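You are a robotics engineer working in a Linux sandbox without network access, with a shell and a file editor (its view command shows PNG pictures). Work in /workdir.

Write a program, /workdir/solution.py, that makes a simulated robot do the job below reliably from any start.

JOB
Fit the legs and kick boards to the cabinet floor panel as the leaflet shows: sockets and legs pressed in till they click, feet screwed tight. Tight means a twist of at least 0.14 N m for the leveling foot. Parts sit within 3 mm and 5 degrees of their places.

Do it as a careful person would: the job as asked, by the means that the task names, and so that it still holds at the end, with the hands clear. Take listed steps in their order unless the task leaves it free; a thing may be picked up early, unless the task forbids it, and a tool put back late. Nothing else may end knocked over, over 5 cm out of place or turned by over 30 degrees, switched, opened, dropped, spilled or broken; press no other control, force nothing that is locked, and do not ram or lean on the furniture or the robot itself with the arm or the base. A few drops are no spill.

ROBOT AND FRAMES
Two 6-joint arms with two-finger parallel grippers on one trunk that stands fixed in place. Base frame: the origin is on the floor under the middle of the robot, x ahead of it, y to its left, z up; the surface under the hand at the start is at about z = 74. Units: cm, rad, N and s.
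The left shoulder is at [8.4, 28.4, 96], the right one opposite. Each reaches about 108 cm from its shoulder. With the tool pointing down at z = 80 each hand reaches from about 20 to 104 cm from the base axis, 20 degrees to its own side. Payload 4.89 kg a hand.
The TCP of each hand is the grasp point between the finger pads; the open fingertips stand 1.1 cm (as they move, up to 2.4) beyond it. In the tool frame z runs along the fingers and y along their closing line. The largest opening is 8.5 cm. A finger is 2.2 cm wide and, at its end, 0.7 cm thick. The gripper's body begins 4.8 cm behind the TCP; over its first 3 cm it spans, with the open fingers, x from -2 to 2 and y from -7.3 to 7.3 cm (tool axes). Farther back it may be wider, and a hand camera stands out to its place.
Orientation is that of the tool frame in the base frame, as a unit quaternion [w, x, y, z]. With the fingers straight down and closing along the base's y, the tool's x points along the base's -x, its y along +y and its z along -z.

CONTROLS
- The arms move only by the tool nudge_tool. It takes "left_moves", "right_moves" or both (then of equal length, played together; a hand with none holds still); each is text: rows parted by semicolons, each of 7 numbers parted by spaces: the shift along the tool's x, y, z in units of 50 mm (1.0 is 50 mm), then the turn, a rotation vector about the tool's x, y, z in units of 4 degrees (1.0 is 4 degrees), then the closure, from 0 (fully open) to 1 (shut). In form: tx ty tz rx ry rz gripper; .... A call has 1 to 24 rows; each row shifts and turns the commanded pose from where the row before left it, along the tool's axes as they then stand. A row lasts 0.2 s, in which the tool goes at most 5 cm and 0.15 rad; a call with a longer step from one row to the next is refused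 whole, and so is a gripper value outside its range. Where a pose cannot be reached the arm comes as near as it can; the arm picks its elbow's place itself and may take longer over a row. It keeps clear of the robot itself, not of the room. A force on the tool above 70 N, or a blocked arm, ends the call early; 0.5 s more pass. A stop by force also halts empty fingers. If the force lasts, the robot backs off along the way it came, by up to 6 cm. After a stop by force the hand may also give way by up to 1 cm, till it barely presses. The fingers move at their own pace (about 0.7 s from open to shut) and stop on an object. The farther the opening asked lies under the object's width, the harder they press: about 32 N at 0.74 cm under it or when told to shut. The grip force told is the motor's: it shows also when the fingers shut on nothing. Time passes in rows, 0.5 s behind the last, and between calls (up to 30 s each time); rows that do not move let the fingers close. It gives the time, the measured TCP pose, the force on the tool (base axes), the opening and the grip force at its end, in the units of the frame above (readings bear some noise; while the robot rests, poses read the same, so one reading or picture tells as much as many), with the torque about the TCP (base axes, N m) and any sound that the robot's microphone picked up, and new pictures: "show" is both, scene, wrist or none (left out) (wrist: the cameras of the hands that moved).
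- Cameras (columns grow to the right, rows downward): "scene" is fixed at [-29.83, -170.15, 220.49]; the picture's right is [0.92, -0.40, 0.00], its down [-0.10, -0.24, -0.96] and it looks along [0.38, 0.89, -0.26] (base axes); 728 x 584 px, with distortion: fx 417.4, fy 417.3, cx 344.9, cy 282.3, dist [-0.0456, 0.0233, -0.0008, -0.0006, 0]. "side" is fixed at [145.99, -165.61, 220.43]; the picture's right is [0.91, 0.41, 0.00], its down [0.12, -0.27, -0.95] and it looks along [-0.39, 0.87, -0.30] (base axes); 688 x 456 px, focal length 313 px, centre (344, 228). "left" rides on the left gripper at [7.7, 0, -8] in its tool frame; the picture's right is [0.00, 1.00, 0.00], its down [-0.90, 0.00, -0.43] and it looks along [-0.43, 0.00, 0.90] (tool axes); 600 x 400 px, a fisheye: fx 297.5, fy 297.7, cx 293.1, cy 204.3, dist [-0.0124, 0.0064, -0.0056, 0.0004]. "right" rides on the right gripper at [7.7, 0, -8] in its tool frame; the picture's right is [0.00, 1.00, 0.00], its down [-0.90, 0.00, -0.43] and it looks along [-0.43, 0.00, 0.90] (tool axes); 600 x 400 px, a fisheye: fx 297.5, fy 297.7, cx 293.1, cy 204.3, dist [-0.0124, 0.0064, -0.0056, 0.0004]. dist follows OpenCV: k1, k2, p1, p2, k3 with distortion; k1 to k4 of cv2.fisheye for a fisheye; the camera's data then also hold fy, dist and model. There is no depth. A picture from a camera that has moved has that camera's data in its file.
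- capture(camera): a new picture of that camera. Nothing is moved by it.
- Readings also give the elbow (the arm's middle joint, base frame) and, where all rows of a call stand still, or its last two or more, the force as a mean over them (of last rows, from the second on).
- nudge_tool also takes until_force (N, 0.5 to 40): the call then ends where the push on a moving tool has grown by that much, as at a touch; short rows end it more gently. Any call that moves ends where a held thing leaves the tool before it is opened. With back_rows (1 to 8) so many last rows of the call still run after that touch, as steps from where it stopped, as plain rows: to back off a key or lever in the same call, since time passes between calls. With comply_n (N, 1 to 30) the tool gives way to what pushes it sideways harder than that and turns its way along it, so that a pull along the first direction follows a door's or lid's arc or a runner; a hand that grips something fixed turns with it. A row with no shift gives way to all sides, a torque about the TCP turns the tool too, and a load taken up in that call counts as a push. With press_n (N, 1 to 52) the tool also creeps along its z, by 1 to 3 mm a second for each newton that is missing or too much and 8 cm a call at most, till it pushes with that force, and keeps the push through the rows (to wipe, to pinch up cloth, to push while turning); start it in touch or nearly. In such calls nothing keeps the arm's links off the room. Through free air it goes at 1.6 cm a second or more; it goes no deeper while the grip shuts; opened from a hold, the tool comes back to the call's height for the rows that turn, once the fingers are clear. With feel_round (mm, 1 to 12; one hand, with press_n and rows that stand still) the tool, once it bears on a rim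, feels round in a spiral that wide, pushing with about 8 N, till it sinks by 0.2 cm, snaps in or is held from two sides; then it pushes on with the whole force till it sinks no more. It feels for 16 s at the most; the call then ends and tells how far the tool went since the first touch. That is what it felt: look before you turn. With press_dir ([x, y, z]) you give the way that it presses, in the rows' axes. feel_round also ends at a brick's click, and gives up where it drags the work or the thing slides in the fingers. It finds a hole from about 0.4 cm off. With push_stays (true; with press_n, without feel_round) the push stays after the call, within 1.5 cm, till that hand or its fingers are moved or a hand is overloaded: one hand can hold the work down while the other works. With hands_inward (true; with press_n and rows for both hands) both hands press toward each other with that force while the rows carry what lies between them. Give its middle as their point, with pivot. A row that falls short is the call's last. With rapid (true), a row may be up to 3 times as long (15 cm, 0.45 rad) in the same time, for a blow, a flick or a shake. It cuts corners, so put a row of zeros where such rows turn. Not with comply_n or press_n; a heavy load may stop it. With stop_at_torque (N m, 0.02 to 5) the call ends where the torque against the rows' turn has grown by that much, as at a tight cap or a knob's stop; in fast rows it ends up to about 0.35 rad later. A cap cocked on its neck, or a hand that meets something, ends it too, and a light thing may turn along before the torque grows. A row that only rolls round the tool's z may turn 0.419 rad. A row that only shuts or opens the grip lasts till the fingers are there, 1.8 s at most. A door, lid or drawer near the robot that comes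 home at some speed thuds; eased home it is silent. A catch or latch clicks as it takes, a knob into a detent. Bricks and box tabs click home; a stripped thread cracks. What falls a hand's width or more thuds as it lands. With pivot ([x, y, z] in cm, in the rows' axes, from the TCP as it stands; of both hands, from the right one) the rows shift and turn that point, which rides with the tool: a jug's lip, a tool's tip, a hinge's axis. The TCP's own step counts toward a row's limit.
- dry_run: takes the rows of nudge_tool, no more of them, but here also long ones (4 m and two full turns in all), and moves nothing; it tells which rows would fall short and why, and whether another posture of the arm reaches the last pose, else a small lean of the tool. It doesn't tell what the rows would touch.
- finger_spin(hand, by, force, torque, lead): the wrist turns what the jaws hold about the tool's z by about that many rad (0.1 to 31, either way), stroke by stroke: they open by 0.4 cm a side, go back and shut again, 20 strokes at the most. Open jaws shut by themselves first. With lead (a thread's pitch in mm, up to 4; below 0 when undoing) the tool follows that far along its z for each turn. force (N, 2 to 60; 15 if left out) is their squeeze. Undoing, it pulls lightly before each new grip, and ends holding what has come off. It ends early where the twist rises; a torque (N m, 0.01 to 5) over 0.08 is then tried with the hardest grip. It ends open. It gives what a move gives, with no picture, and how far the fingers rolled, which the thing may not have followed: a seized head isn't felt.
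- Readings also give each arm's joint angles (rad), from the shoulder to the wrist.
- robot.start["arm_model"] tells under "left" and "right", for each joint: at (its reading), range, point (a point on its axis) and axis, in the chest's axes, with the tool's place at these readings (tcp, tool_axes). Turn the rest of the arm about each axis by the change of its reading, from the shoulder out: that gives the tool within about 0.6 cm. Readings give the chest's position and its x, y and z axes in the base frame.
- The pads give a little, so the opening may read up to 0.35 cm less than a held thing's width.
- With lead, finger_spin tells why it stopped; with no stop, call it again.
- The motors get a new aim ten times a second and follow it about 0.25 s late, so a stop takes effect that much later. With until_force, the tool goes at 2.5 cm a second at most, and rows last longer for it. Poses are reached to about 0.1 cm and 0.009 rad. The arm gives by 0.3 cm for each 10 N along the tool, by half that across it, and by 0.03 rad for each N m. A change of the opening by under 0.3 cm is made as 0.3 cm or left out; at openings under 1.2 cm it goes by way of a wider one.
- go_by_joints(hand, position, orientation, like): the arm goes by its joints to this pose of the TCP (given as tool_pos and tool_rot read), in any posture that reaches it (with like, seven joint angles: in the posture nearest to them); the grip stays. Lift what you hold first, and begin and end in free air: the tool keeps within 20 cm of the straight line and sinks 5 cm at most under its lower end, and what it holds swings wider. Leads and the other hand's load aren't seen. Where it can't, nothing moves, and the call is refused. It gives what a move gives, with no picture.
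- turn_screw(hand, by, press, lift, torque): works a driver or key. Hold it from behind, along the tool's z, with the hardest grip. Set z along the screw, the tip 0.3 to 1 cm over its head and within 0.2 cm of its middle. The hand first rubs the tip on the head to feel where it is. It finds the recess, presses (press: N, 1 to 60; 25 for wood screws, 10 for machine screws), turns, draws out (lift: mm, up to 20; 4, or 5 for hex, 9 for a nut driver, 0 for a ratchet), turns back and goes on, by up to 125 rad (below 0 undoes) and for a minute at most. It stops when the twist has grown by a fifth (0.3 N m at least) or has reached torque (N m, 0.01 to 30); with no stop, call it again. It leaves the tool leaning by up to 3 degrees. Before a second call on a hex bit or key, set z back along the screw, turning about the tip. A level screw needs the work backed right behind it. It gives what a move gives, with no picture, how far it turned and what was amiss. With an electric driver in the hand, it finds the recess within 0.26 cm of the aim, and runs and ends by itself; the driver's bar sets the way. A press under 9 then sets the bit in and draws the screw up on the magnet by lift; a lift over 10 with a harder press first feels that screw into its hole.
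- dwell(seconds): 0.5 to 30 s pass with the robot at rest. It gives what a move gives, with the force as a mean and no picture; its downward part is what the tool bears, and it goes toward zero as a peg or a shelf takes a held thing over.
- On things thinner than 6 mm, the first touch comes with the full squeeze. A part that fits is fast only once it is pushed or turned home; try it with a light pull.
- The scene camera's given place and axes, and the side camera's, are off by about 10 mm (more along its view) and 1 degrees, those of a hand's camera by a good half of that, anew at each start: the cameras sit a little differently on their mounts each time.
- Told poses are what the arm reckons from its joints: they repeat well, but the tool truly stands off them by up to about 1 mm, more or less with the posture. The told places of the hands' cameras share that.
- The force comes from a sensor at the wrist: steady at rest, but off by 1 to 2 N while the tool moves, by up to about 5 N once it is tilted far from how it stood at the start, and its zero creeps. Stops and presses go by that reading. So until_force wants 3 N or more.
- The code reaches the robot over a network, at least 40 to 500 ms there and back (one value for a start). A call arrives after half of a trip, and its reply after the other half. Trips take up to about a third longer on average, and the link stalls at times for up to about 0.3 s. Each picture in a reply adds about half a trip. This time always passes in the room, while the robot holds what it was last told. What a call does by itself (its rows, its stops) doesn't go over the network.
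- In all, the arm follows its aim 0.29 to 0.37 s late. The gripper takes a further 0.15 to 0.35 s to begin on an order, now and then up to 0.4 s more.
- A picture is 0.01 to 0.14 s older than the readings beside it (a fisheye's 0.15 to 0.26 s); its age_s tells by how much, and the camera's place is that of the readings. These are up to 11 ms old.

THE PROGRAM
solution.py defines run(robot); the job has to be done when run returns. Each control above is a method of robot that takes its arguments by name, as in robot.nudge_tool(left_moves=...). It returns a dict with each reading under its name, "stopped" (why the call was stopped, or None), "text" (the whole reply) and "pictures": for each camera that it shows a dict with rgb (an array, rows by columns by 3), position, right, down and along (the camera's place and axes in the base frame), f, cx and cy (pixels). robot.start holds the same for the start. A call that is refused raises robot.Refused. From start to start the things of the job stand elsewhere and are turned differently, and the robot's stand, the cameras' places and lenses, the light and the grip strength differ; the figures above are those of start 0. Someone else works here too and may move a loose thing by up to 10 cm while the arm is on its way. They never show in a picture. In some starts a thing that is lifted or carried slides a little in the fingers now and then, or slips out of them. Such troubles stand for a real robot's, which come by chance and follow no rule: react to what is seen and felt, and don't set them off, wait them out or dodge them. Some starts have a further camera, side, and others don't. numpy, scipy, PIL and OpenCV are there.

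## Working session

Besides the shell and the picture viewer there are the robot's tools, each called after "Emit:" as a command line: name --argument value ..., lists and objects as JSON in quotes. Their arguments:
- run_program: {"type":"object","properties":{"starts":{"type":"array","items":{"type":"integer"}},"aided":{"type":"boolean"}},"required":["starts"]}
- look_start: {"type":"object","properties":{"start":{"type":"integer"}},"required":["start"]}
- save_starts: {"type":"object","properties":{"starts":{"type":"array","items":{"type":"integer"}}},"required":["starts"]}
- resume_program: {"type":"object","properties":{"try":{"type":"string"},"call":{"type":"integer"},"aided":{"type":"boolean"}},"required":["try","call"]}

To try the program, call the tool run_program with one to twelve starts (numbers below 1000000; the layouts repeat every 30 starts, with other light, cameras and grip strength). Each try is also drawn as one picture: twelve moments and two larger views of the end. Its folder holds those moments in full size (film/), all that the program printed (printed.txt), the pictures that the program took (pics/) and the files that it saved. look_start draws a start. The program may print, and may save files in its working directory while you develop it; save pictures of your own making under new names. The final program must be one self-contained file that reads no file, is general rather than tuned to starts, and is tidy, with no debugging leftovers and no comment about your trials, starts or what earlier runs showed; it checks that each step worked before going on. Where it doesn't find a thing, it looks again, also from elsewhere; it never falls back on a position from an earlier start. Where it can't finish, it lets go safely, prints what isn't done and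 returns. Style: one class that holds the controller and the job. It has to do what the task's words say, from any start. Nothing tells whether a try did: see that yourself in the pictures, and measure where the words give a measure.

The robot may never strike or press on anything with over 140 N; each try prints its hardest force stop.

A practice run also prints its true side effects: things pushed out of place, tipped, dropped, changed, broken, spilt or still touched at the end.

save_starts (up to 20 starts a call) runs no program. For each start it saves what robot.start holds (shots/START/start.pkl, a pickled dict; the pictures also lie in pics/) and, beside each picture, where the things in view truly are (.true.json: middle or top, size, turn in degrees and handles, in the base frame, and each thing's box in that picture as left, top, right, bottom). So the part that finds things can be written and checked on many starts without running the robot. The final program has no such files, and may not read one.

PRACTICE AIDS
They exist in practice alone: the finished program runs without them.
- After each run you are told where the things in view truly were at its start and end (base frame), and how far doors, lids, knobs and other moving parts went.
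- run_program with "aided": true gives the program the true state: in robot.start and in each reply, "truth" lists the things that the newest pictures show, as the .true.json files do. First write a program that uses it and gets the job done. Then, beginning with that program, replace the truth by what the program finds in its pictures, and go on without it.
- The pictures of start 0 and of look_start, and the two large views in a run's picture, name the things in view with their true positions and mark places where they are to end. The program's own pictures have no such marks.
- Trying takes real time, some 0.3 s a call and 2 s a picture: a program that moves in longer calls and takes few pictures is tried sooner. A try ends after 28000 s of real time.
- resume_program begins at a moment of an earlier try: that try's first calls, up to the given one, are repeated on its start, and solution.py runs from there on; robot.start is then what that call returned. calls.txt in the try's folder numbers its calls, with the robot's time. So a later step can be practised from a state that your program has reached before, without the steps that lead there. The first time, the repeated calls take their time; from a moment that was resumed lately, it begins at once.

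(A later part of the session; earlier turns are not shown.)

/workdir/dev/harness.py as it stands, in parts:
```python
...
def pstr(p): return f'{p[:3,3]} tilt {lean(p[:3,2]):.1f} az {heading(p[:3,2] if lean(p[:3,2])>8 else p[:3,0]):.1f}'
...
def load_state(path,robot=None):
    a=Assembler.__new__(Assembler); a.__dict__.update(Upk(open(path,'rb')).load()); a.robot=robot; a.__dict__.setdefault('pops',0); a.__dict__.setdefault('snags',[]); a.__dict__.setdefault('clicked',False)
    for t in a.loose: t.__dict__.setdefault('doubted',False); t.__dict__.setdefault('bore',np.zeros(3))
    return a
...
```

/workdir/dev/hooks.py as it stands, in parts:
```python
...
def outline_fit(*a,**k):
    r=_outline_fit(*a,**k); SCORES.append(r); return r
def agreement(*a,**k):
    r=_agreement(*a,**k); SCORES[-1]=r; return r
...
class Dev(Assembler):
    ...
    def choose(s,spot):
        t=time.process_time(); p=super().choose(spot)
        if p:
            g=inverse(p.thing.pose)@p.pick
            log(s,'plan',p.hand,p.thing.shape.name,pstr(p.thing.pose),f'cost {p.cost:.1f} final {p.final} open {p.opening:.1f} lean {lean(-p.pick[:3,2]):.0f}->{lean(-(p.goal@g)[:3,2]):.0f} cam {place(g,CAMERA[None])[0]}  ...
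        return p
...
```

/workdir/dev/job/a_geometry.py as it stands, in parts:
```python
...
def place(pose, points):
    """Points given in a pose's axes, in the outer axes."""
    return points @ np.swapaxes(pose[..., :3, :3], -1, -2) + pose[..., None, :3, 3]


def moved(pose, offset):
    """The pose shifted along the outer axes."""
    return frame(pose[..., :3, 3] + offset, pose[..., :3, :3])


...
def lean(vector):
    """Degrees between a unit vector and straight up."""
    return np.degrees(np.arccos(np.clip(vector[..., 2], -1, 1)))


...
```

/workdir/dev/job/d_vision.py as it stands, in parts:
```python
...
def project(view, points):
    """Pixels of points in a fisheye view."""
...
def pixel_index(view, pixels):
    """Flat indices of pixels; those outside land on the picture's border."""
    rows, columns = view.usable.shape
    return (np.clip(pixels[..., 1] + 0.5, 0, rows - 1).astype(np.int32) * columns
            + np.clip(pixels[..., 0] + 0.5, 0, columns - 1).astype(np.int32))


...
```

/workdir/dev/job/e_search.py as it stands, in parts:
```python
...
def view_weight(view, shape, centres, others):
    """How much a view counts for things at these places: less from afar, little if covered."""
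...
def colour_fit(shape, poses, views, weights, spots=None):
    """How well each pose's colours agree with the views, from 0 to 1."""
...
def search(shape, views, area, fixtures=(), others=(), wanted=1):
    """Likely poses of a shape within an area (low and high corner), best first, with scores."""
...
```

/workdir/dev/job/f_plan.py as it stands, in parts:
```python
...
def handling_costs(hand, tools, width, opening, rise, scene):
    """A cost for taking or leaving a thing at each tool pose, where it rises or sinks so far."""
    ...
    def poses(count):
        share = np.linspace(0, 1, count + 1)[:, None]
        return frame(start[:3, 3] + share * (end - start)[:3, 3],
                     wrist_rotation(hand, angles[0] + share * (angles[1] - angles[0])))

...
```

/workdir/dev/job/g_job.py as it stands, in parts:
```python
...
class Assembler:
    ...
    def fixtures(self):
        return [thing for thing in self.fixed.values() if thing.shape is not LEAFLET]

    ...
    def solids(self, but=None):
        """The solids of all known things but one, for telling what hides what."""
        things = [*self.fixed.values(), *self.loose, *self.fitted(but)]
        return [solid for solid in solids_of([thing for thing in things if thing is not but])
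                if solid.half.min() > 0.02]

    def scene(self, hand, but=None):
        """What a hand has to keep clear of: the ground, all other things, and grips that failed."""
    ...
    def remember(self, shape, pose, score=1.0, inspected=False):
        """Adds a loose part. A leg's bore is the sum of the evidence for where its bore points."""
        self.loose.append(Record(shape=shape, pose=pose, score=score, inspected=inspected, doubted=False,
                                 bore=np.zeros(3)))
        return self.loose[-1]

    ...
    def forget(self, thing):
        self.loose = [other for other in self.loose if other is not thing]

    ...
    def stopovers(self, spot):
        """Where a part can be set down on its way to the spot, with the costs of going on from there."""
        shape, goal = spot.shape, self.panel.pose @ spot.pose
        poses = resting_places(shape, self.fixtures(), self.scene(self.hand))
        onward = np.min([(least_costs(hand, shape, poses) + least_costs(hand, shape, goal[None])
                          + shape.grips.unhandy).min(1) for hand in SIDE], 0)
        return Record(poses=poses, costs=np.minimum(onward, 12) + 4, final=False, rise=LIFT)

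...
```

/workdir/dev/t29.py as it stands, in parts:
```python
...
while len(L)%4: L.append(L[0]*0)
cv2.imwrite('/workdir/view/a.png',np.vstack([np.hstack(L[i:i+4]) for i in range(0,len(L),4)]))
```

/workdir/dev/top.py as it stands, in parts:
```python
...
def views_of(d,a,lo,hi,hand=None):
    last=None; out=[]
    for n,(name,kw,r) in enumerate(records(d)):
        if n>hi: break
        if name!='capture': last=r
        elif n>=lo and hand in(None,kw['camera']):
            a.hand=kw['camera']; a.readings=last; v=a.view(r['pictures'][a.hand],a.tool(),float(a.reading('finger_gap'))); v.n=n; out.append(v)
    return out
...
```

View /workdir/runs/029_start180/ov/0495_inspect.jpg

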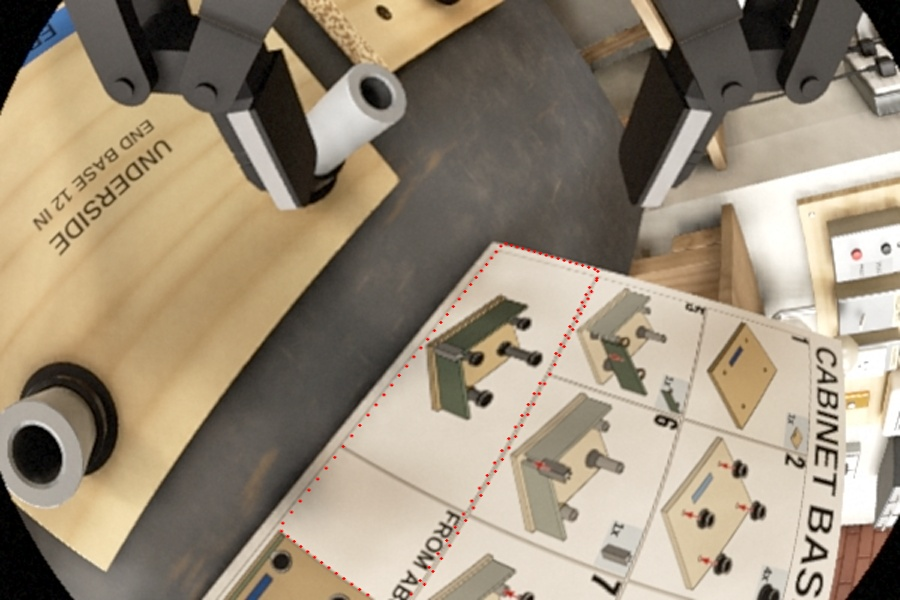

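```bash
cd /workdir && grep -E 'INJ|TROUBLE|inspect|=====|LOST|missing|drag|found|plan ' runs/029_start169/log.txt | sed -n '/front board/,$p' | cut -c1-200 | head -50; ls runs/029_start169/*.pkl | tr '\n' ' '
```

```text
[ 365  931.2   176] ===== front board [-12.3    1.33]
[ 365  931.2   176] plan right front board [ 76.91 -42.84  79.29] tilt 0.1 az 2.3 cost 0.3 final True open 3.2 lean 0->0 cam [-8.37 -0.   11.39] tcp [-0.67  0.    3.39] goal [66.64 -7.49 79.95] (0.0s)
[ 373  949.4   177]   LOST r p [ 76.22 -42.85  86.56] F [-0.8  0.7 -0.4] T [-0.09 -0.12  0.01] gap 0.0 in row 9 (right hand): the held thing left the tool; the comma
[ 373  949.4   177] TROUBLE the front board is not in the fingers
[ 375  953.5   177] ===== front board [-12.3    1.33]
[ 391  986.6   191]    found front board [ 76.84 -42.88  79.3 ] tilt 0.0 az 2.3 0.72
[ 391  986.6   191] missing {}
[ 391  986.6   191] plan right front board [ 76.84 -42.88  79.3 ] tilt 0.0 az 2.3 cost 0.3 final True open 3.2 lean 0->0 cam [-8.36  0.   11.39] tcp [-0.66  0.    3.39] goal [66.58 -7.45 79.95] (0.0s)
[ 401 1016.6   191] INJECTED drop front board [ 65.38 -15.14  94.88] 0.0
[ 401 1016.6   191] TROUBLE the front board is not in the fingers
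[ 401 1016.6   191] ===== front board [-12.3    1.33]
[ 418 1052.7   206]    found front board [ 65.43 -27.67  76.18] tilt 94.8 az -135.8 0.66
[ 418 1052.7   206] missing {}
[ 423 1076.2   209] inspect True front board [ 65.46 -27.67  76.19] tilt 95.4 az -135.8 0.64 bore 0.00 moved [0.03 0.59] | truth d [ 0.09 -0.04  0.  ] yaw -46.0 tilt 95
[ 423 1076.2   209] drag front board
[ 442 1134.9   220] inspect False front board [ 59.82 -21.93  76.19] tilt 95.4 az -135.8 0.64 bore 0.00 moved [0. 0.] | truth d [-1.45  1.8   0.4 ] yaw -47.0 tilt 97
[ 442 1134.9   220] TROUBLE no front board is found
[ 442 1134.9   220] ===== front board [-12.3    1.33]
[ 458 1169.8   231]    found front board [ 61.65 -24.    75.9 ] tilt 93.7 az -136.5 0.32
[ 472 1216.2   239] inspect False front board [ 61.65 -24.    75.9 ] tilt 93.7 az -136.5 0.32 bore 0.00 moved [0. 0.] | truth d [0.17 0.06 0.09] yaw -47.0 tilt 97
[ 488 1249.0   248]    found front board [ 61.67 -23.95  75.78] tilt 96.0 az -135.7 0.4
[ 502 1296.7   256] inspect False front board [ 61.67 -23.95  75.78] tilt 96.0 az -135.7 0.4 bore 0.00 moved [0. 0.] | truth d [ 0.08  0.06 -0.05] yaw -47.0 tilt 97
[ 518 1328.2   264]    found front board [ 76.55 -51.75  79.3 ] tilt 0.2 az -177.4 0.36
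[ 532 1370.6   272] inspect True front board [ 78.57 -51.6   79.32] tilt 0.1 az 2.3 0.45 bore 0.00 moved [  2.03 179.78] | truth d [ 17.36 -25.09   0.92] yaw -47.0 tilt 97
[ 532 1370.6   272] missing {}
[ 532 1370.6   273] plan right front board [ 78.57 -51.6   79.32] tilt 0.1 az 2.3 cost 7.0 final False open 5.1 lean 0->0 cam [-8.17 -3.9   8.29] tcp [-8.17  3.8   0.29] goal [ 76.77 -36.63  79.27] (1
[ 549 1417.3   279] inspect False front board [ 78.57 -51.6   79.32] tilt 0.1 az 2.3 0.45 bore 0.00 moved [0. 0.] | truth d [ 17.36 -25.09   0.92] yaw -47.0 tilt 97
[ 549 1417.3   279] TROUBLE the front board is not where it was
[ 549 1417.3   279] ===== front board [-12.3    1.33]
[ 565 1453.7   292]    found front board [ 61.58 -23.94  75.65] tilt 95.4 az -134.9 0.32
[ 579 1501.6   300] inspect False front board [ 61.58 -23.94  75.65] tilt 95.4 az -134.9 0.32 bore 0.00 moved [0. 0.] | truth d [ 0.02  0.08 -0.17] yaw -47.0 tilt 97
[ 628 1611.9   325]    found front board [ 60.21 -24.78  74.5 ] tilt 92.6 az -144.8 0.33
[ 628 1611.9   325]    found front board [105.37   6.63  77.89] tilt 30.0 az 6.0 0.32
[ 643 1659.5   333] inspect False front board [ 60.21 -24.78  74.5 ] tilt 92.6 az -144.8 0.33 bore 0.00 moved [0. 0.] | truth d [-1.01 -0.92 -1.28] yaw -47.0 tilt 97
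[ 659 1705.4   337] inspect False front board [105.37   6.63  77.89] tilt 30.0 az 6.0 0.32 bore 0.00 moved [0. 0.] | truth d [46.53 30.78 -1.82] yaw -47.0 tilt 97
[ 659 1705.4   337] missing {'front board': 1}
[ 659 1705.4   337] TROUBLE no front board is found
runs/029_start169/calls.pkl runs/029_start169/held.pkl runs/029_start169/st_0036_socket.pkl runs/029_start169/st_0051_socket.pkl runs/029_start169/st_0106_socket.pkl runs/029_start169/st_0123_socket.pkl runs/029_start169/st_0131_socket.pkl runs/029_start169/st_0182_socket.pkl runs/029_start169/st_0199_leg.pkl runs/029_start169/st_0218_leg.pkl runs/029_start169/st_0235_leg.pkl runs/029_start169/st_0259_leg.pkl runs/029_start169/st_0292_leg.pkl runs/029_start169/st_0322_leg.pkl runs/029_start169/st_0365_frontboard.pkl runs/029_start169/st_0375_frontboard.pkl runs/029_start169/st_0401_frontboard.pkl runs/029_start169/st_0442_frontboard.pkl runs/029_start169/st_0549_frontboard.pkl 
```

```bash
cd /workdir && for s in 172 179; do echo == $s; grep -n -B7 -E 'TROUBLE (no foot|the hand was|the side board lies)' runs/029_start$s/log.txt | cut -c1-210; done
```

```text
== 172
272-[ 723 1996.2   301]   stroke True sank 0.36 r p [ 71.76 -17.07  87.12] F [-4.9  0.5 11.8] T [-0.16  0.09  0.07] gap 4.75 
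273-[ 730 2021.9   301]   row STOP err [  1.28 176.43] r p [ 70.64 -17.63  86.64] F [-1.   1.1  3.4] T [-0.26 -0.09 -0.38] gap 4.67 in row 13 (right hand): the torque grew by the amount asked; t
274-[ 735 2029.3   301]   tighten True [-0.45  0.02  0.05  0.06  0.08  0.82]
275-[ 735 2029.3   301]   stroke True sank 0.15 r p [ 70.6  -17.54  86.66] F [-1.6  0.5  1.9] T [-0.11 -0.02  0.89] gap 4.67 
276-[ 739 2035.7   301] screwed True
277-[ 739 2035.7   301] secure True
278-[ 739 2035.7   301] ===== foot [-8.5  9.5]
279:[ 739 2035.7   301] TROUBLE no foot is found
--
304-[ 818 2260.2   343]   panel d [ 0.01 -0.01 -0.02] [ 0.02 -0.02 -0.04] score 0.66 | truth d [-0.02  0.05  0.04] yaw -92.0 tilt 0
305-[ 828 2284.3   358] survey left panel:0.46 rack:0.37 leaflet:0.76 tray:0.76
306-[ 877 2426.7   404]    found foot [ 72.28 -25.47  74.67] tilt 14.8 az 96.2 0.42
307-[ 877 2426.7   404]    found foot [ 92.82 -19.01  78.11] tilt 79.1 az 1.9 0.3
308-[ 891 2481.7   414] inspect False foot [ 72.28 -25.47  74.67] tilt 14.8 az 96.2 0.42 bore 0.00 moved [0. 0.] | truth d [ 0.08 -0.57 -1.93] yaw -123.0 tilt 157
309-[ 910 2537.8   423] inspect False foot [ 92.82 -19.01  78.11] tilt 79.1 az 1.9 0.3 bore 0.00 moved [0. 0.] | truth d [ 4.62 -0.91 -6.69] yaw -122.0 tilt 0
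310-[ 910 2537.8   423] missing {'foot': 1}
311:[ 910 2537.8   423] TROUBLE no foot is found
== 179
113-[ 227  563.0   128] plan left leg [ 63.36 -31.79  76.76] tilt 90.0 az -173.0 cost 4.3 final True open 5.2 lean 52->40 cam [-10.97  -2.94   3.95] tcp [-0.3  -0.08  2.78] goal [ 85.69 -18.62  80.54] (0.1s)
114-[ 232  575.6   128] take [ 63.35 -31.81  76.78] tilt 89.8 az -172.6 moved [0.03 0.46] score [0.68] gap 3.2 26.6 F [ 0.5  2.3 -0.5] | truth d [-0.05 -0.01 -0.02] yaw -82.0 tilt 90
115-[ 238  588.6   128]   held d [-1.14 -0.01  0.65] [  0.17 -17.93  -0.51] score [0.3  0.52 0.65] | truth d [ 0.01 -0.02  0.02] yaw 56.0 tilt 18
116-[ 238  588.6   128]   panel d [ 0.11 -0.01 -0.05] [ 0.05 -0.01 -0.18] score 0.59 | truth d [ 0.11  0.01 -0.02] yaw -92.0 tilt 0
117-[ 242  596.9   128]   sink 0.98 5 stop l p [ 85.47 -17.51  85.35] F [0.8 1.3 0.7] T [-0.08  0.13 -0.07] gap 3.2 in row 12 (left hand): force; 's line, as far along as the too
118-[ 243  598.6   128]   sink 0.44 5 stop l p [ 85.48 -17.46  85.27] F [0.9 1.3 0.1] T [-0.09  0.16 -0.09] gap 3.2 in row 6 (left hand): force; 's line, as far along as the tool
119-[ 244  600.0   128] enter False 1.03 lined [-0.06  0.22  0.03] [-2.92 -0.64 -0.11]
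120:[ 246  603.9   128] TROUBLE the hand was stopped on its way
--
243-[ 488 1166.9   234] missing {}
244-[ 488 1166.9   234] plan right side board [ 77.5  -45.83  78.65] tilt 42.7 az 87.1 cost 4.1 final True open 3.2 lean 43->0 cam [-11.06   0.    11.39] tcp [-3.36  0.    3.39] goal [ 78.51 -22.1   79.93] (0.0
245-[ 493 1190.7   236] inspect True side board [ 77.47 -45.86  78.65] tilt 42.9 az 87.2 0.76 bore 0.00 moved [0.04 0.17] | truth d [ 0.07 -0.04 -0.04] yaw -3.0 tilt 42
246-[ 493 1190.7   236] plan right side board [ 77.47 -45.86  78.65] tilt 42.9 az 87.2 cost 4.2 final True open 3.2 lean 43->0 cam [-11.06   0.    11.39] tcp [-3.36  0.    3.39] goal [ 78.51 -22.1   79.93] (0.1
247-[ 499 1203.7   236]   held d [ 0.02  0.01 -0.  ] [-0.28  0.33  0.  ] score [0.67 0.65 0.66] | truth d [ 0.1  -0.    0.03] yaw -3.0 tilt 42
248-[ 499 1203.7   236] take [ 77.52 -45.84  78.67] tilt 42.1 az 87.6 moved [0.05 0.82] score [0.63 0.67 0.65 0.66] gap 1.2 26.6 F [-0.6  0.7  0.6] | truth d [ 0.12 -0.    0.02] yaw -3.0 tilt 42
249-[ 503 1211.8   238]   held d [ 1.86 -0.11  2.44] [-0.5  31.25  0.22] score [0.16 0.22 0.24 0.23 0.12 0.08 0.08 0.13 0.15 0.13 0.14 0.27 0.16 0.13 0.21 0.19 0.16 0.17 0.09 0.49 0.48 0.01 0.15 0.11 0.13 0.   
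250:[ 503 1211.8   238] TROUBLE the side board lies badly in the fingers
```

```bash
cd /workdir && cat > dev/mj.py <<'E'
import cv2,numpy as np,sys
cols,sc=int(sys.argv[1]),float(sys.argv[2]); L=[]
for f in sys.argv[3:]:
    a=cv2.resize(cv2.imread(f),None,fx=sc,fy=sc,interpolation=cv2.INTER_AREA); cv2.putText(a,f.split('/')[-1],(4,16),0,.55,(0,255,255),1); L.append(a)
H=max(a.shape[0] for a in L); W=max(a.shape[1] for a in L)
L=[np.pad(a,((0,H-a.shape[0]),(0,W-a.shape[1]),(0,0))) for a in L]
while len(L)%cols: L.append(L[0]*0)
cv2.imwrite('/workdir/view/a.png',np.vstack([np.hstack(L[i:i+cols]) for i in range(0,len(L),cols)]))
E
python3 dev/mj.py 2 0.7 runs/029_start169/ov/0423_inspect.jpg runs/029_start169/ov/0472_inspect.jpg runs/029_start169/ov/0502_inspect.jpg runs/029_start172/ov/0891_inspect.jpg && echo ok; sed -n '/INJECTED drop foot/,$p' runs/029_start172/log.txt | grep -E 'INJ|TROUBLE|inspect|=====|LOST|missing|drag|found|plan ' | cut -c1-190 | head -40; sed -n 120,135p runs/029_start179/log.txt | cut -c1-200
```

```text
ok
[ 325  829.7   113] INJECTED drop foot [81.22  3.27 88.85] 0.0
[ 325  829.7   113] TROUBLE the foot is not in the fingers
[ 325  829.7   113] ===== foot [ 8.5 -9.5]
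[ 358  917.9   148]    found foot [83.34  8.49 75.26] tilt 19.6 az -102.4 0.36
[ 372  973.1   158] inspect False foot [83.34  8.49 75.26] tilt 19.6 az -102.4 0.36 bore 0.00 moved [0. 0.] | truth d [ 0.04 -0.11 -1.44] yaw 161.0 tilt 152
[ 388 1007.4   173]    found foot [83.41  8.38 74.97] tilt 12.7 az -127.3 0.31
[ 402 1062.1   184] inspect False foot [83.41  8.38 74.97] tilt 12.7 az -127.3 0.31 bore 0.00 moved [0. 0.] | truth d [ 0.11 -0.22 -1.73] yaw 161.0 tilt 152
[ 419 1102.8   197]    found foot [83.44  8.36 74.1 ] tilt 0.0 az -38.8 0.36
[ 434 1158.0   206] inspect False foot [83.44  8.36 74.1 ] tilt 0.0 az -38.8 0.36 bore 0.00 moved [0. 0.] | truth d [ 0.14 -0.24 -2.6 ] yaw 161.0 tilt 152
[ 434 1158.0   206] missing {'foot': 1}
[ 434 1158.0   206] plan right foot [77.29 22.83 76.5 ] tilt 0.0 az 32.3 cost 2.0 final True open 6.8 lean 20->20 cam [-9.08 -5.24  7.38] tcp [-0.44 -0.25  2.5 ] goal [ 88.05 -18.17  84.82] 
[ 497 1340.6   207] ===== foot [8.5 9.5]
[ 497 1340.6   208] plan left foot [76.87 31.33 76.51] tilt 0.0 az 73.9 cost 1.7 final True open 6.8 lean 10->10 cam [0.   9.18 8.81] tcp [0.   0.21 2.27] goal [88.33  0.82 84.84] (0.4s)
[ 506 1364.7   208] INJECTED drop foot [83.42  6.8  90.35] 0.0
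[ 506 1364.7   208] TROUBLE the foot is not in the fingers
[ 506 1364.7   208] ===== foot [8.5 9.5]
[ 522 1399.1   227]    found foot [80.54 18.47 78.3 ] tilt 0.0 az 39.1 0.66
[ 522 1399.1   227]    found foot [83.4   8.6  75.47] tilt 25.5 az -120.2 0.34
[ 538 1465.3   237] inspect False foot [83.4   8.6  75.47] tilt 25.5 az -120.2 0.34 bore 0.00 moved [0. 0.] | truth d [ 0.2  -0.1  -1.23] yaw 161.0 tilt 152
[ 554 1500.3   252]    found foot [83.32  8.13 74.81] tilt 7.1 az 139.3 0.35
[ 568 1553.9   261] inspect False foot [83.32  8.13 74.81] tilt 7.1 az 139.3 0.35 bore 0.00 moved [0. 0.] | truth d [ 0.12 -0.57 -1.89] yaw 161.0 tilt 152
[ 584 1588.4   276]    found foot [83.33  7.89 74.78] tilt 21.2 az 103.9 0.34
[ 598 1642.2   285] inspect False foot [83.33  7.89 74.78] tilt 21.2 az 103.9 0.34 bore 0.00 moved [0. 0.] | truth d [ 0.13 -0.81 -1.92] yaw 161.0 tilt 152
[ 615 1682.1   297] missing {'foot': 1}
[ 615 1682.1   297] plan right foot [80.54 18.47 78.3 ] tilt 0.0 az 39.1 cost 2.1 final True open 6.8 lean 20->20 cam [-8.99 -5.19  7.1 ] tcp [-0.35 -0.2   2.21] goal [88.25  0.96 84.81] (0.
[ 684 1873.4   298] ===== foot [-8.5 -9.5]
[ 684 1873.4   298] plan right foot [59.51 16.35 75.69] tilt 54.1 az -178.7 cost 2.3 final True open 6.8 lean 24->30 cam [-11.26  -0.     5.2 ] tcp [-0.59 -0.    2.13] goal [ 71.16 -17.86  8
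[ 689 1885.2   300] inspect True foot [59.48 16.27 75.71] tilt 54.0 az 179.9 0.56 bore 0.00 moved [0.09 1.41] | truth d [-0.02 -0.03  0.01] yaw 97.0 tilt 54
[ 689 1885.2   300] plan right foot [59.48 16.27 75.71] tilt 54.0 az 179.9 cost 2.0 final True open 6.8 lean 24->30 cam [-11.26   0.     5.2 ] tcp [-0.59  0.    2.13] goal [ 71.16 -17.86  84
[ 739 2035.7   301] ===== foot [-8.5  9.5]
[ 739 2035.7   301] TROUBLE no foot is found
[ 739 2035.7   301] ===== foot [-8.5  9.5]
[ 756 2076.1   320]    found foot [83.75  8.68 76.62] tilt 153.1 az -89.9 0.47
[ 762 2104.5   323] inspect True foot [83.78  8.75 76.68] tilt 151.1 az -92.1 0.47 bore 0.00 moved [0.1  3.05] | truth d [-0.02 -0.05 -0.02] yaw 168.0 tilt 150
[ 762 2104.5   323] missing {}
[ 762 2104.5   325] plan left foot [83.78  8.75 76.68] tilt 151.1 az -92.1 cost 16.7 final False open 3.6 lean 32->35 cam [ -3.11  -1.8  -13.12] tcp [-1.26 -0.73 -2.22] goal [ 79.91 -12.14  
[ 776 2140.8   329] plan right foot [ 79.91 -12.14  78.27] tilt 90.0 az -92.5 cost 6.8 final False open 6.8 lean 0->36 cam [-7.95 -4.59  8.8 ] tcp [-1.03 -0.59  1.1 ] goal [ 66.48 -35.65  76
[ 782 2161.8   332] inspect True foot [ 80.08 -12.25  78.23] tilt 88.7 az -92.1 0.49 bore 0.20 moved [ 0.21 30.07] | truth d [-0.02 -0.05  0.03] yaw 178.0 tilt 90
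[ 782 2161.8   335] plan right foot [ 80.08 -12.25  78.23] tilt 88.7 az -92.1 cost 6.8 final False open 6.8 lean 1->36 cam [-9.19 -0.   -6.6 ] tcp [-1.19  0.    1.1 ] goal [ 66.48 -35.65  76
[ 796 2199.9   335] plan right foot [ 66.48 -35.65  76.92] tilt 53.9 az -132.8 cost 2.3 final True open 6.8 lean 35->20 cam [-10.02   2.69   7.1 ] tcp [-0.39  0.1   2.21] goal [72.01  1.73 8
[ 246  603.9   128] TROUBLE the hand was stopped on its way
[ 253  615.9   131]   panel d [-0.12 -0.01  0.04] [-0.02  0.09  0.09] score 0.72 | truth d [-0.02  0.    0.02] yaw -92.0 tilt 0
[ 256  623.0   131]   held d [ 0.08 -0.02 -0.05] [ 0.2  -0.84 -0.02] score [0.63 0.62 0.63] | truth d [ 0.02 -0.06  0.06] yaw -169.0 tilt 0
[ 258  627.8   131]   row STOP err [0.39 0.38] l p [77.38 -5.38 83.14] F [1.  2.7 0.8] T [-0.36  0.12 -0.04] gap 3.2 in row 13 (left hand): force; 's line, as far along as the too
[ 260  631.5   131] ===== leg [ 8.5 -9.5]
[ 267  648.1   134]   panel d [0.04 0.03 0.02] [ 0.09 -0.02  0.09] score 0.71 | truth d [0.03 0.03 0.04] yaw -92.0 tilt 0
[ 277  666.1   148]    found leg [77.79 -4.88 80.08] tilt 0.0 az -163.7 0.71
[ 277  666.1   148] survey right panel:0.78 rack:0.44 leaflet:0.78 tray:0.74
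[ 277  666.1   148]       front board [ 77.8  -42.54  79.31] tilt 0.1 az -3.4 0.65 
[ 277  666.1   148]       side board [ 77.6  -51.32  79.35] tilt 0.2 az -3.4 0.61 
[ 277  666.1   148]       leg [ 80.14 -32.71  76.82] tilt 90.0 az 156.6 0.63 bore 0.22
[ 277  666.1   148]       leg [ 86.67 -33.14  76.8 ] tilt 90.0 az -73.4 0.63 bore 0.23
[ 277  666.1   148]       connector [ 91.11 -31.88  79.28] tilt 0.1 az -3.2 0.55 
[ 277  666.1   148]       leg [77.79 -4.88 80.08] tilt 0.0 az -163.7 0.71 bore 3.13
[ 277  666.1   148] missing {}
[ 277  666.1   148] plan right leg [77.79 -4.88 80.08] tilt 0.0 az -163.7 cost 0.1 final True open 5.2 lean 0->0 cam [ 3.85  6.67 10.89] tcp [0.   0.   2.89] goal [ 85.73 -18.62  80.53] (0.0s)
```

View /workdir/view/a.png

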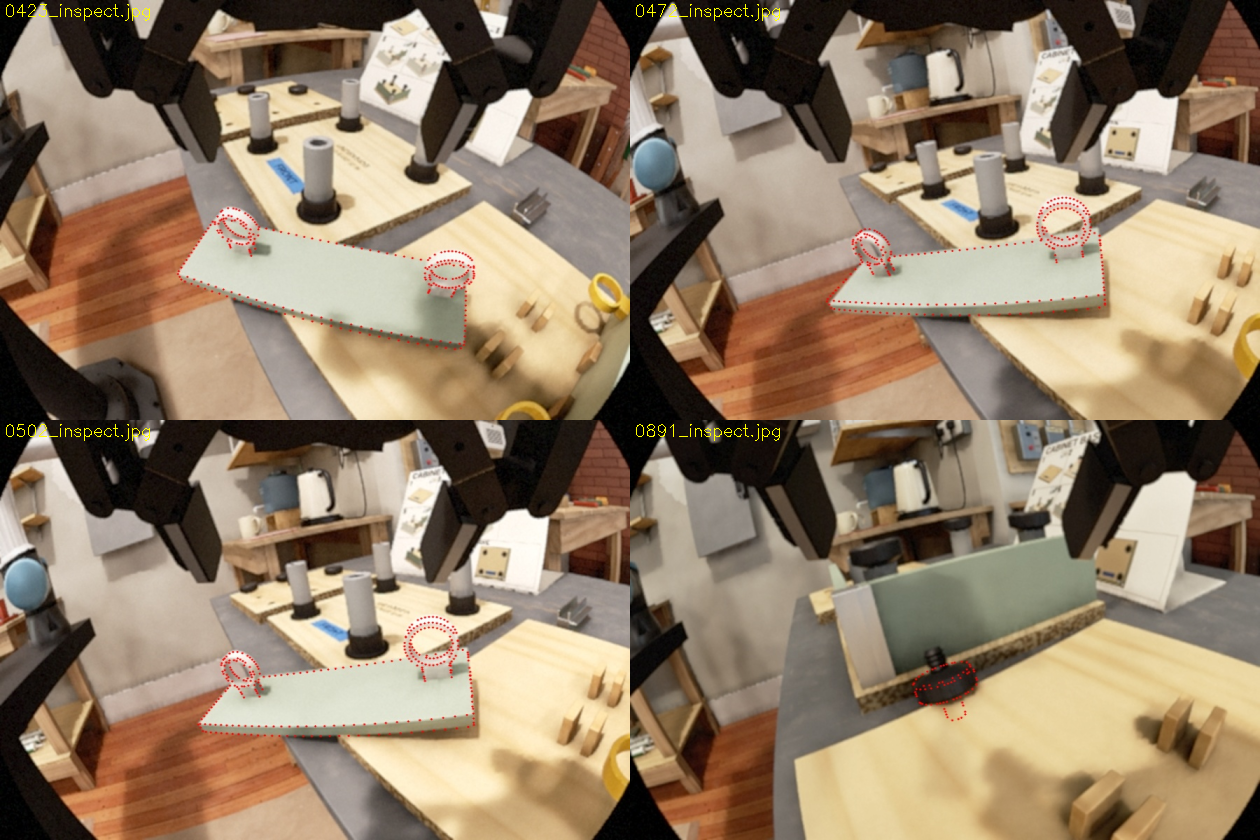

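```bash
cd /workdir/dev && cat > t46.py <<'E'
from top import *
d='../runs/029_start169'
a=load_state(d+'/st_0442_frontboard.pkl'); a.robot=Record(n=0)
V=views_of(d,a,459,472); print(len(V))
sh=FRONT_BOARD; others=a.solids()
mid=np.array([61.65,-24,75.9])
f=search(sh,V,(mid[:2]-3.5,mid[:2]+3.5),a.fixtures(),others)
for t in f[:3]:
    W=[view_weight(v,sh,t.pose[None,:3,3],others) for v in V]
    print(pstr(t.pose),round(t.score,2),'outline',outline_fit(sh,t.pose,V,others),'colour',colour_fit(sh,t.pose[None],V,W),'agree',agreement(sh,t.pose,V,others))
p=f[0].pose
for v in V: print(v.tone[pixel_index(v,project(v,place(p,sh.paints[0][1])))][[0,2,4]].ravel(), outline_fit(sh,p,[v],others))
print(a.cameras)
# grips
for pose in (p, moved(p,np.array([3.8,-3.7,.3]))):
  th=a.remember(sh,pose,inspected=True); g=sh.grips
  for hand in SIDE:
    sc=a.scene(hand,th); tools=th.pose@g.poses
    for i,t in enumerate(tools):
        c=handling_costs(hand,t[None],g.widths[i],g.widths[i]+1,LIFT,sc)[0]
        if np.isfinite(c): print(hand,i,g.poses[i][:3,3],round(c,1),'lean',round(lean(-t[:3,2])),'in board',round(lean(-g.poses[i][:3,2])),g.shallow[i])
  a.hand='right'; print('plan',a.choose(a.steps[2][0]) is not None); a.forget(th)
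st=a.stopovers(a.steps[2][0]); print(len(st.poses),st.costs)
for q in st.poses: print(pstr(q))
E
python3 t46.py
```

```text
6
[ 61.54 -24.1   75.83] tilt 92.3 az -135.2 0.24 outline 0.40777330573958837 colour [0.95] agree 0.40777330573958837
[ 62.14 -23.62  74.65] tilt 96.1 az -132.6 0.23 outline 0.29331410268367036 colour [0.92] agree 0.29331410268367036
[ 62.07 -23.68  75.05] tilt 99.5 az -133.9 0.21 outline 0.3479185734107125 colour [0.94] agree 0.3479185734107125
[-0.44 -0.09 -0.01 -0.61 -0.1  -0.02 -0.16 -0.09  0.03] 0.35704491300841823
[-0.   -0.09  0.08 -0.05 -0.1   0.06 -0.56 -0.11 -0.04] 0.5052838000384243
[-0.47 -0.11 -0.03 -0.15 -0.09  0.08 -0.2  -0.1   0.05] 0.393757088617845
[ 0.   -0.09  0.08 -0.08 -0.1   0.04 -0.11 -0.    0.09] 0.2350042031394492
[-0.05 -0.1   0.08 -0.05 -0.09  0.08 -0.12 -0.09  0.06] 0.3035324501648479
[-0.16 -0.09  0.06 -0.16 -0.1   0.06 -0.15 -0.09  0.06] 0.43683171272277826
{'left': namespace(correction=array([[ 1.  ,  0.01, -0.01,  0.04],
       [-0.01,  1.  , -0.01,  0.  ],
       [ 0.01,  0.01,  1.  ,  0.22],
       [ 0.  ,  0.  ,  0.  ,  1.  ]]), wood=array([252.67, 227.39, 187.79], dtype=float32)), 'right': namespace(correction=array([[ 1.  ,  0.01,  0.01, -0.13],
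       [-0.01,  1.  ,  0.01,  0.49],
       [-0.01, -0.01,  1.  , -0.82],
       [ 0.  ,  0.  ,  0.  ,  1.  ]]), wood=array([244.62, 225.94, 186.86], dtype=float32))}
left 37 [-8.16  4.29  0.16] 5.1 lean 63 in board 30 0.0
left 40 [-8.16  4.66 -0.21] 1.1 lean 33 in board 60 0.0
left 41 [-8.16  4.73 -0.36] 0.5 lean 24 in board 70 0.0
left 42 [-8.16  4.79 -0.7 ] 0.1 lean 8 in board 90 0.0
left 43 [-8.16  4.73 -1.04] 0.4 lean 19 in board 110 0.0
left 44 [-8.16  4.5  -1.4 ] 1.8 lean 43 in board 135 0.0
left 49 [-8.16  4.29  0.16] 5.1 lean 63 in board 30 0.0
left 52 [-8.16  4.66 -0.21] 1.1 lean 33 in board 60 0.0
left 53 [-8.16  4.73 -0.36] 0.5 lean 24 in board 70 0.0
left 54 [-8.16  4.79 -0.7 ] 0.1 lean 8 in board 90 0.0
left 55 [-8.16  4.73 -1.04] 0.4 lean 19 in board 110 0.0
left 56 [-8.16  4.5  -1.4 ] 1.8 lean 43 in board 135 0.0
right 41 [-8.16  4.73 -0.36] 1.4 lean 24 in board 70 0.0
right 42 [-8.16  4.79 -0.7 ] 0.1 lean 8 in board 90 0.0
right 43 [-8.16  4.73 -1.04] 0.4 lean 19 in board 110 0.0
right 44 [-8.16  4.5  -1.4 ] 1.8 lean 43 in board 135 0.0
right 53 [-8.16  4.73 -0.36] 1.4 lean 24 in board 70 0.0
right 54 [-8.16  4.79 -0.7 ] 0.1 lean 8 in board 90 0.0
right 55 [-8.16  4.73 -1.04] 0.8 lean 19 in board 110 0.0
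right 61 [10.84  4.29  0.16] 4.7 lean 63 in board 30 0.0
right 62 [10.84  4.44  0.06] 3.5 lean 53 in board 40 0.0
right 63 [10.84  4.56 -0.06] 2.2 lean 43 in board 50 0.0
right 64 [10.84  4.66 -0.21] 1.1 lean 33 in board 60 0.0
right 65 [10.84  4.73 -0.36] 0.5 lean 24 in board 70 0.0
right 66 [10.84  4.79 -0.7 ] 0.1 lean 8 in board 90 0.0
right 67 [10.84  4.73 -1.04] 0.4 lean 19 in board 110 0.0
right 68 [10.84  4.5  -1.4 ] 1.8 lean 43 in board 135 0.0
right 73 [10.84  4.29  0.16] 4.7 lean 63 in board 30 0.0
right 74 [10.84  4.44  0.06] 3.5 lean 53 in board 40 0.0
right 75 [10.84  4.56 -0.06] 2.2 lean 43 in board 50 0.0
right 76 [10.84  4.66 -0.21] 1.1 lean 33 in board 60 0.0
right 77 [10.84  4.73 -0.36] 0.5 lean 24 in board 70 0.0
right 78 [10.84  4.79 -0.7 ] 0.1 lean 8 in board 90 0.0
right 79 [10.84  4.73 -1.04] 0.4 lean 19 in board 110 0.0
right 80 [10.84  4.5  -1.4 ] 2.2 lean 43 in board 135 0.0
plan True
left 37 [-8.16  4.29  0.16] 5.2 lean 63 in board 30 0.0
left 41 [-8.16  4.73 -0.36] 0.5 lean 24 in board 70 0.0
left 42 [-8.16  4.79 -0.7 ] 0.1 lean 8 in board 90 0.0
left 43 [-8.16  4.73 -1.04] 0.4 lean 19 in board 110 0.0
left 44 [-8.16  4.5  -1.4 ] 1.8 lean 43 in board 135 0.0
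left 49 [-8.16  4.29  0.16] 5.2 lean 63 in board 30 0.0
left 53 [-8.16  4.73 -0.36] 0.5 lean 24 in board 70 0.0
left 54 [-8.16  4.79 -0.7 ] 0.1 lean 8 in board 90 0.0
left 55 [-8.16  4.73 -1.04] 0.4 lean 19 in board 110 0.0
left 56 [-8.16  4.5  -1.4 ] 1.8 lean 43 in board 135 0.0
right 41 [-8.16  4.73 -0.36] 0.9 lean 24 in board 70 0.0
right 42 [-8.16  4.79 -0.7 ] 0.1 lean 8 in board 90 0.0
right 43 [-8.16  4.73 -1.04] 0.4 lean 19 in board 110 0.0
right 44 [-8.16  4.5  -1.4 ] 1.8 lean 43 in board 135 0.0
right 53 [-8.16  4.73 -0.36] 0.9 lean 24 in board 70 0.0
right 54 [-8.16  4.79 -0.7 ] 0.1 lean 8 in board 90 0.0
right 55 [-8.16  4.73 -1.04] 0.4 lean 19 in board 110 0.0
right 61 [10.84  4.29  0.16] 4.4 lean 63 in board 30 0.0
right 62 [10.84  4.44  0.06] 2.8 lean 53 in board 40 0.0
right 63 [10.84  4.56 -0.06] 1.8 lean 43 in board 50 0.0
right 64 [10.84  4.66 -0.21] 1.1 lean 33 in board 60 0.0
right 65 [10.84  4.73 -0.36] 0.5 lean 24 in board 70 0.0
right 66 [10.84  4.79 -0.7 ] 0.1 lean 8 in board 90 0.0
right 67 [10.84  4.73 -1.04] 0.4 lean 19 in board 110 0.0
right 68 [10.84  4.5  -1.4 ] 1.8 lean 43 in board 135 0.0
right 73 [10.84  4.29  0.16] 4.4 lean 63 in board 30 0.0
right 74 [10.84  4.44  0.06] 2.8 lean 53 in board 40 0.0
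right 75 [10.84  4.56 -0.06] 1.8 lean 43 in board 50 0.0
right 76 [10.84  4.66 -0.21] 1.1 lean 33 in board 60 0.0
right 77 [10.84  4.73 -0.36] 0.5 lean 24 in board 70 0.0
right 78 [10.84  4.79 -0.7 ] 0.1 lean 8 in board 90 0.0
right 79 [10.84  4.73 -1.04] 0.4 lean 19 in board 110 0.0
right 80 [10.84  4.5  -1.4 ] 2.0 lean 43 in board 135 0.0
plan False
13 [4.07 4.07 4.07 4.07 4.95 4.95 4.07 4.07 4.07 4.07 4.95 4.96 4.96]
[78.88 -8.79 79.92] tilt 0.1 az 0.0
[78.88 -8.79 79.92] tilt 0.1 az -180.0
[ 78.88 -12.79  79.92] tilt 0.1 az 0.0
[78.88 -4.79 79.92] tilt 0.1 az -180.0
[78.88 -8.79 79.76] tilt 30.0 az 90.2
[78.88 -8.79 79.76] tilt 30.0 az -90.2
[ 76.77 -36.63  79.27] tilt 0.1 az 2.5
[ 76.77 -36.63  79.27] tilt 0.1 az -177.5
[ 76.56 -31.64  79.28] tilt 0.1 az 2.5
[ 76.56 -31.64  79.28] tilt 0.1 az -177.5
[ 76.77 -36.63  79.11] tilt 29.9 az 92.6
[ 76.77 -36.63  79.11] tilt 30.1 az -87.7
[ 76.56 -31.64  79.12] tilt 30.1 az -87.7
```

```bash
cd /workdir/dev && cat > t47.py <<'E'
from top import *
d='../runs/029_start169'
a=load_state(d+'/st_0442_frontboard.pkl'); a.robot=Record(n=0); a.hand='right'
sh=FRONT_BOARD; g=sh.grips
st=a.stopovers(a.steps[2][0])
sc=a.scene('right')
for q in st.poses:
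    out=[]
    for i in range(len(g.poses)):
        if g.widths[i]>4 and 35<lean(-g.poses[i][:3,2]) and g.poses[i][1,2]<0:
            t=q@g.poses[i]
            c=handling_costs('right',t[None],g.widths[i],g.widths[i]+1,LIFT,sc)[0]
            if np.isfinite(c): out.append(f'{i}:{lean(-g.poses[i][:3,2]):.0f}:{c:.1f}')
    print(pstr(q),out)
E
python3 t47.py
```

```text
[78.88 -8.79 79.92] tilt 0.1 az 0.0 []
[78.88 -8.79 79.92] tilt 0.1 az -180.0 []
[ 78.88 -12.79  79.92] tilt 0.1 az 0.0 []
[78.88 -4.79 79.92] tilt 0.1 az -180.0 []
[78.88 -8.79 79.76] tilt 30.0 az 90.2 []
[78.88 -8.79 79.76] tilt 30.0 az -90.2 []
[ 76.77 -36.63  79.27] tilt 0.1 az 2.5 ['38:40:3.3']
[ 76.77 -36.63  79.27] tilt 0.1 az -177.5 []
[ 76.56 -31.64  79.28] tilt 0.1 az 2.5 []
[ 76.56 -31.64  79.28] tilt 0.1 az -177.5 ['38:40:2.7', '62:40:2.6']
[ 76.77 -36.63  79.11] tilt 29.9 az 92.6 []
[ 76.77 -36.63  79.11] tilt 30.1 az -87.7 []
[ 76.56 -31.64  79.12] tilt 30.1 az -87.7 []
```

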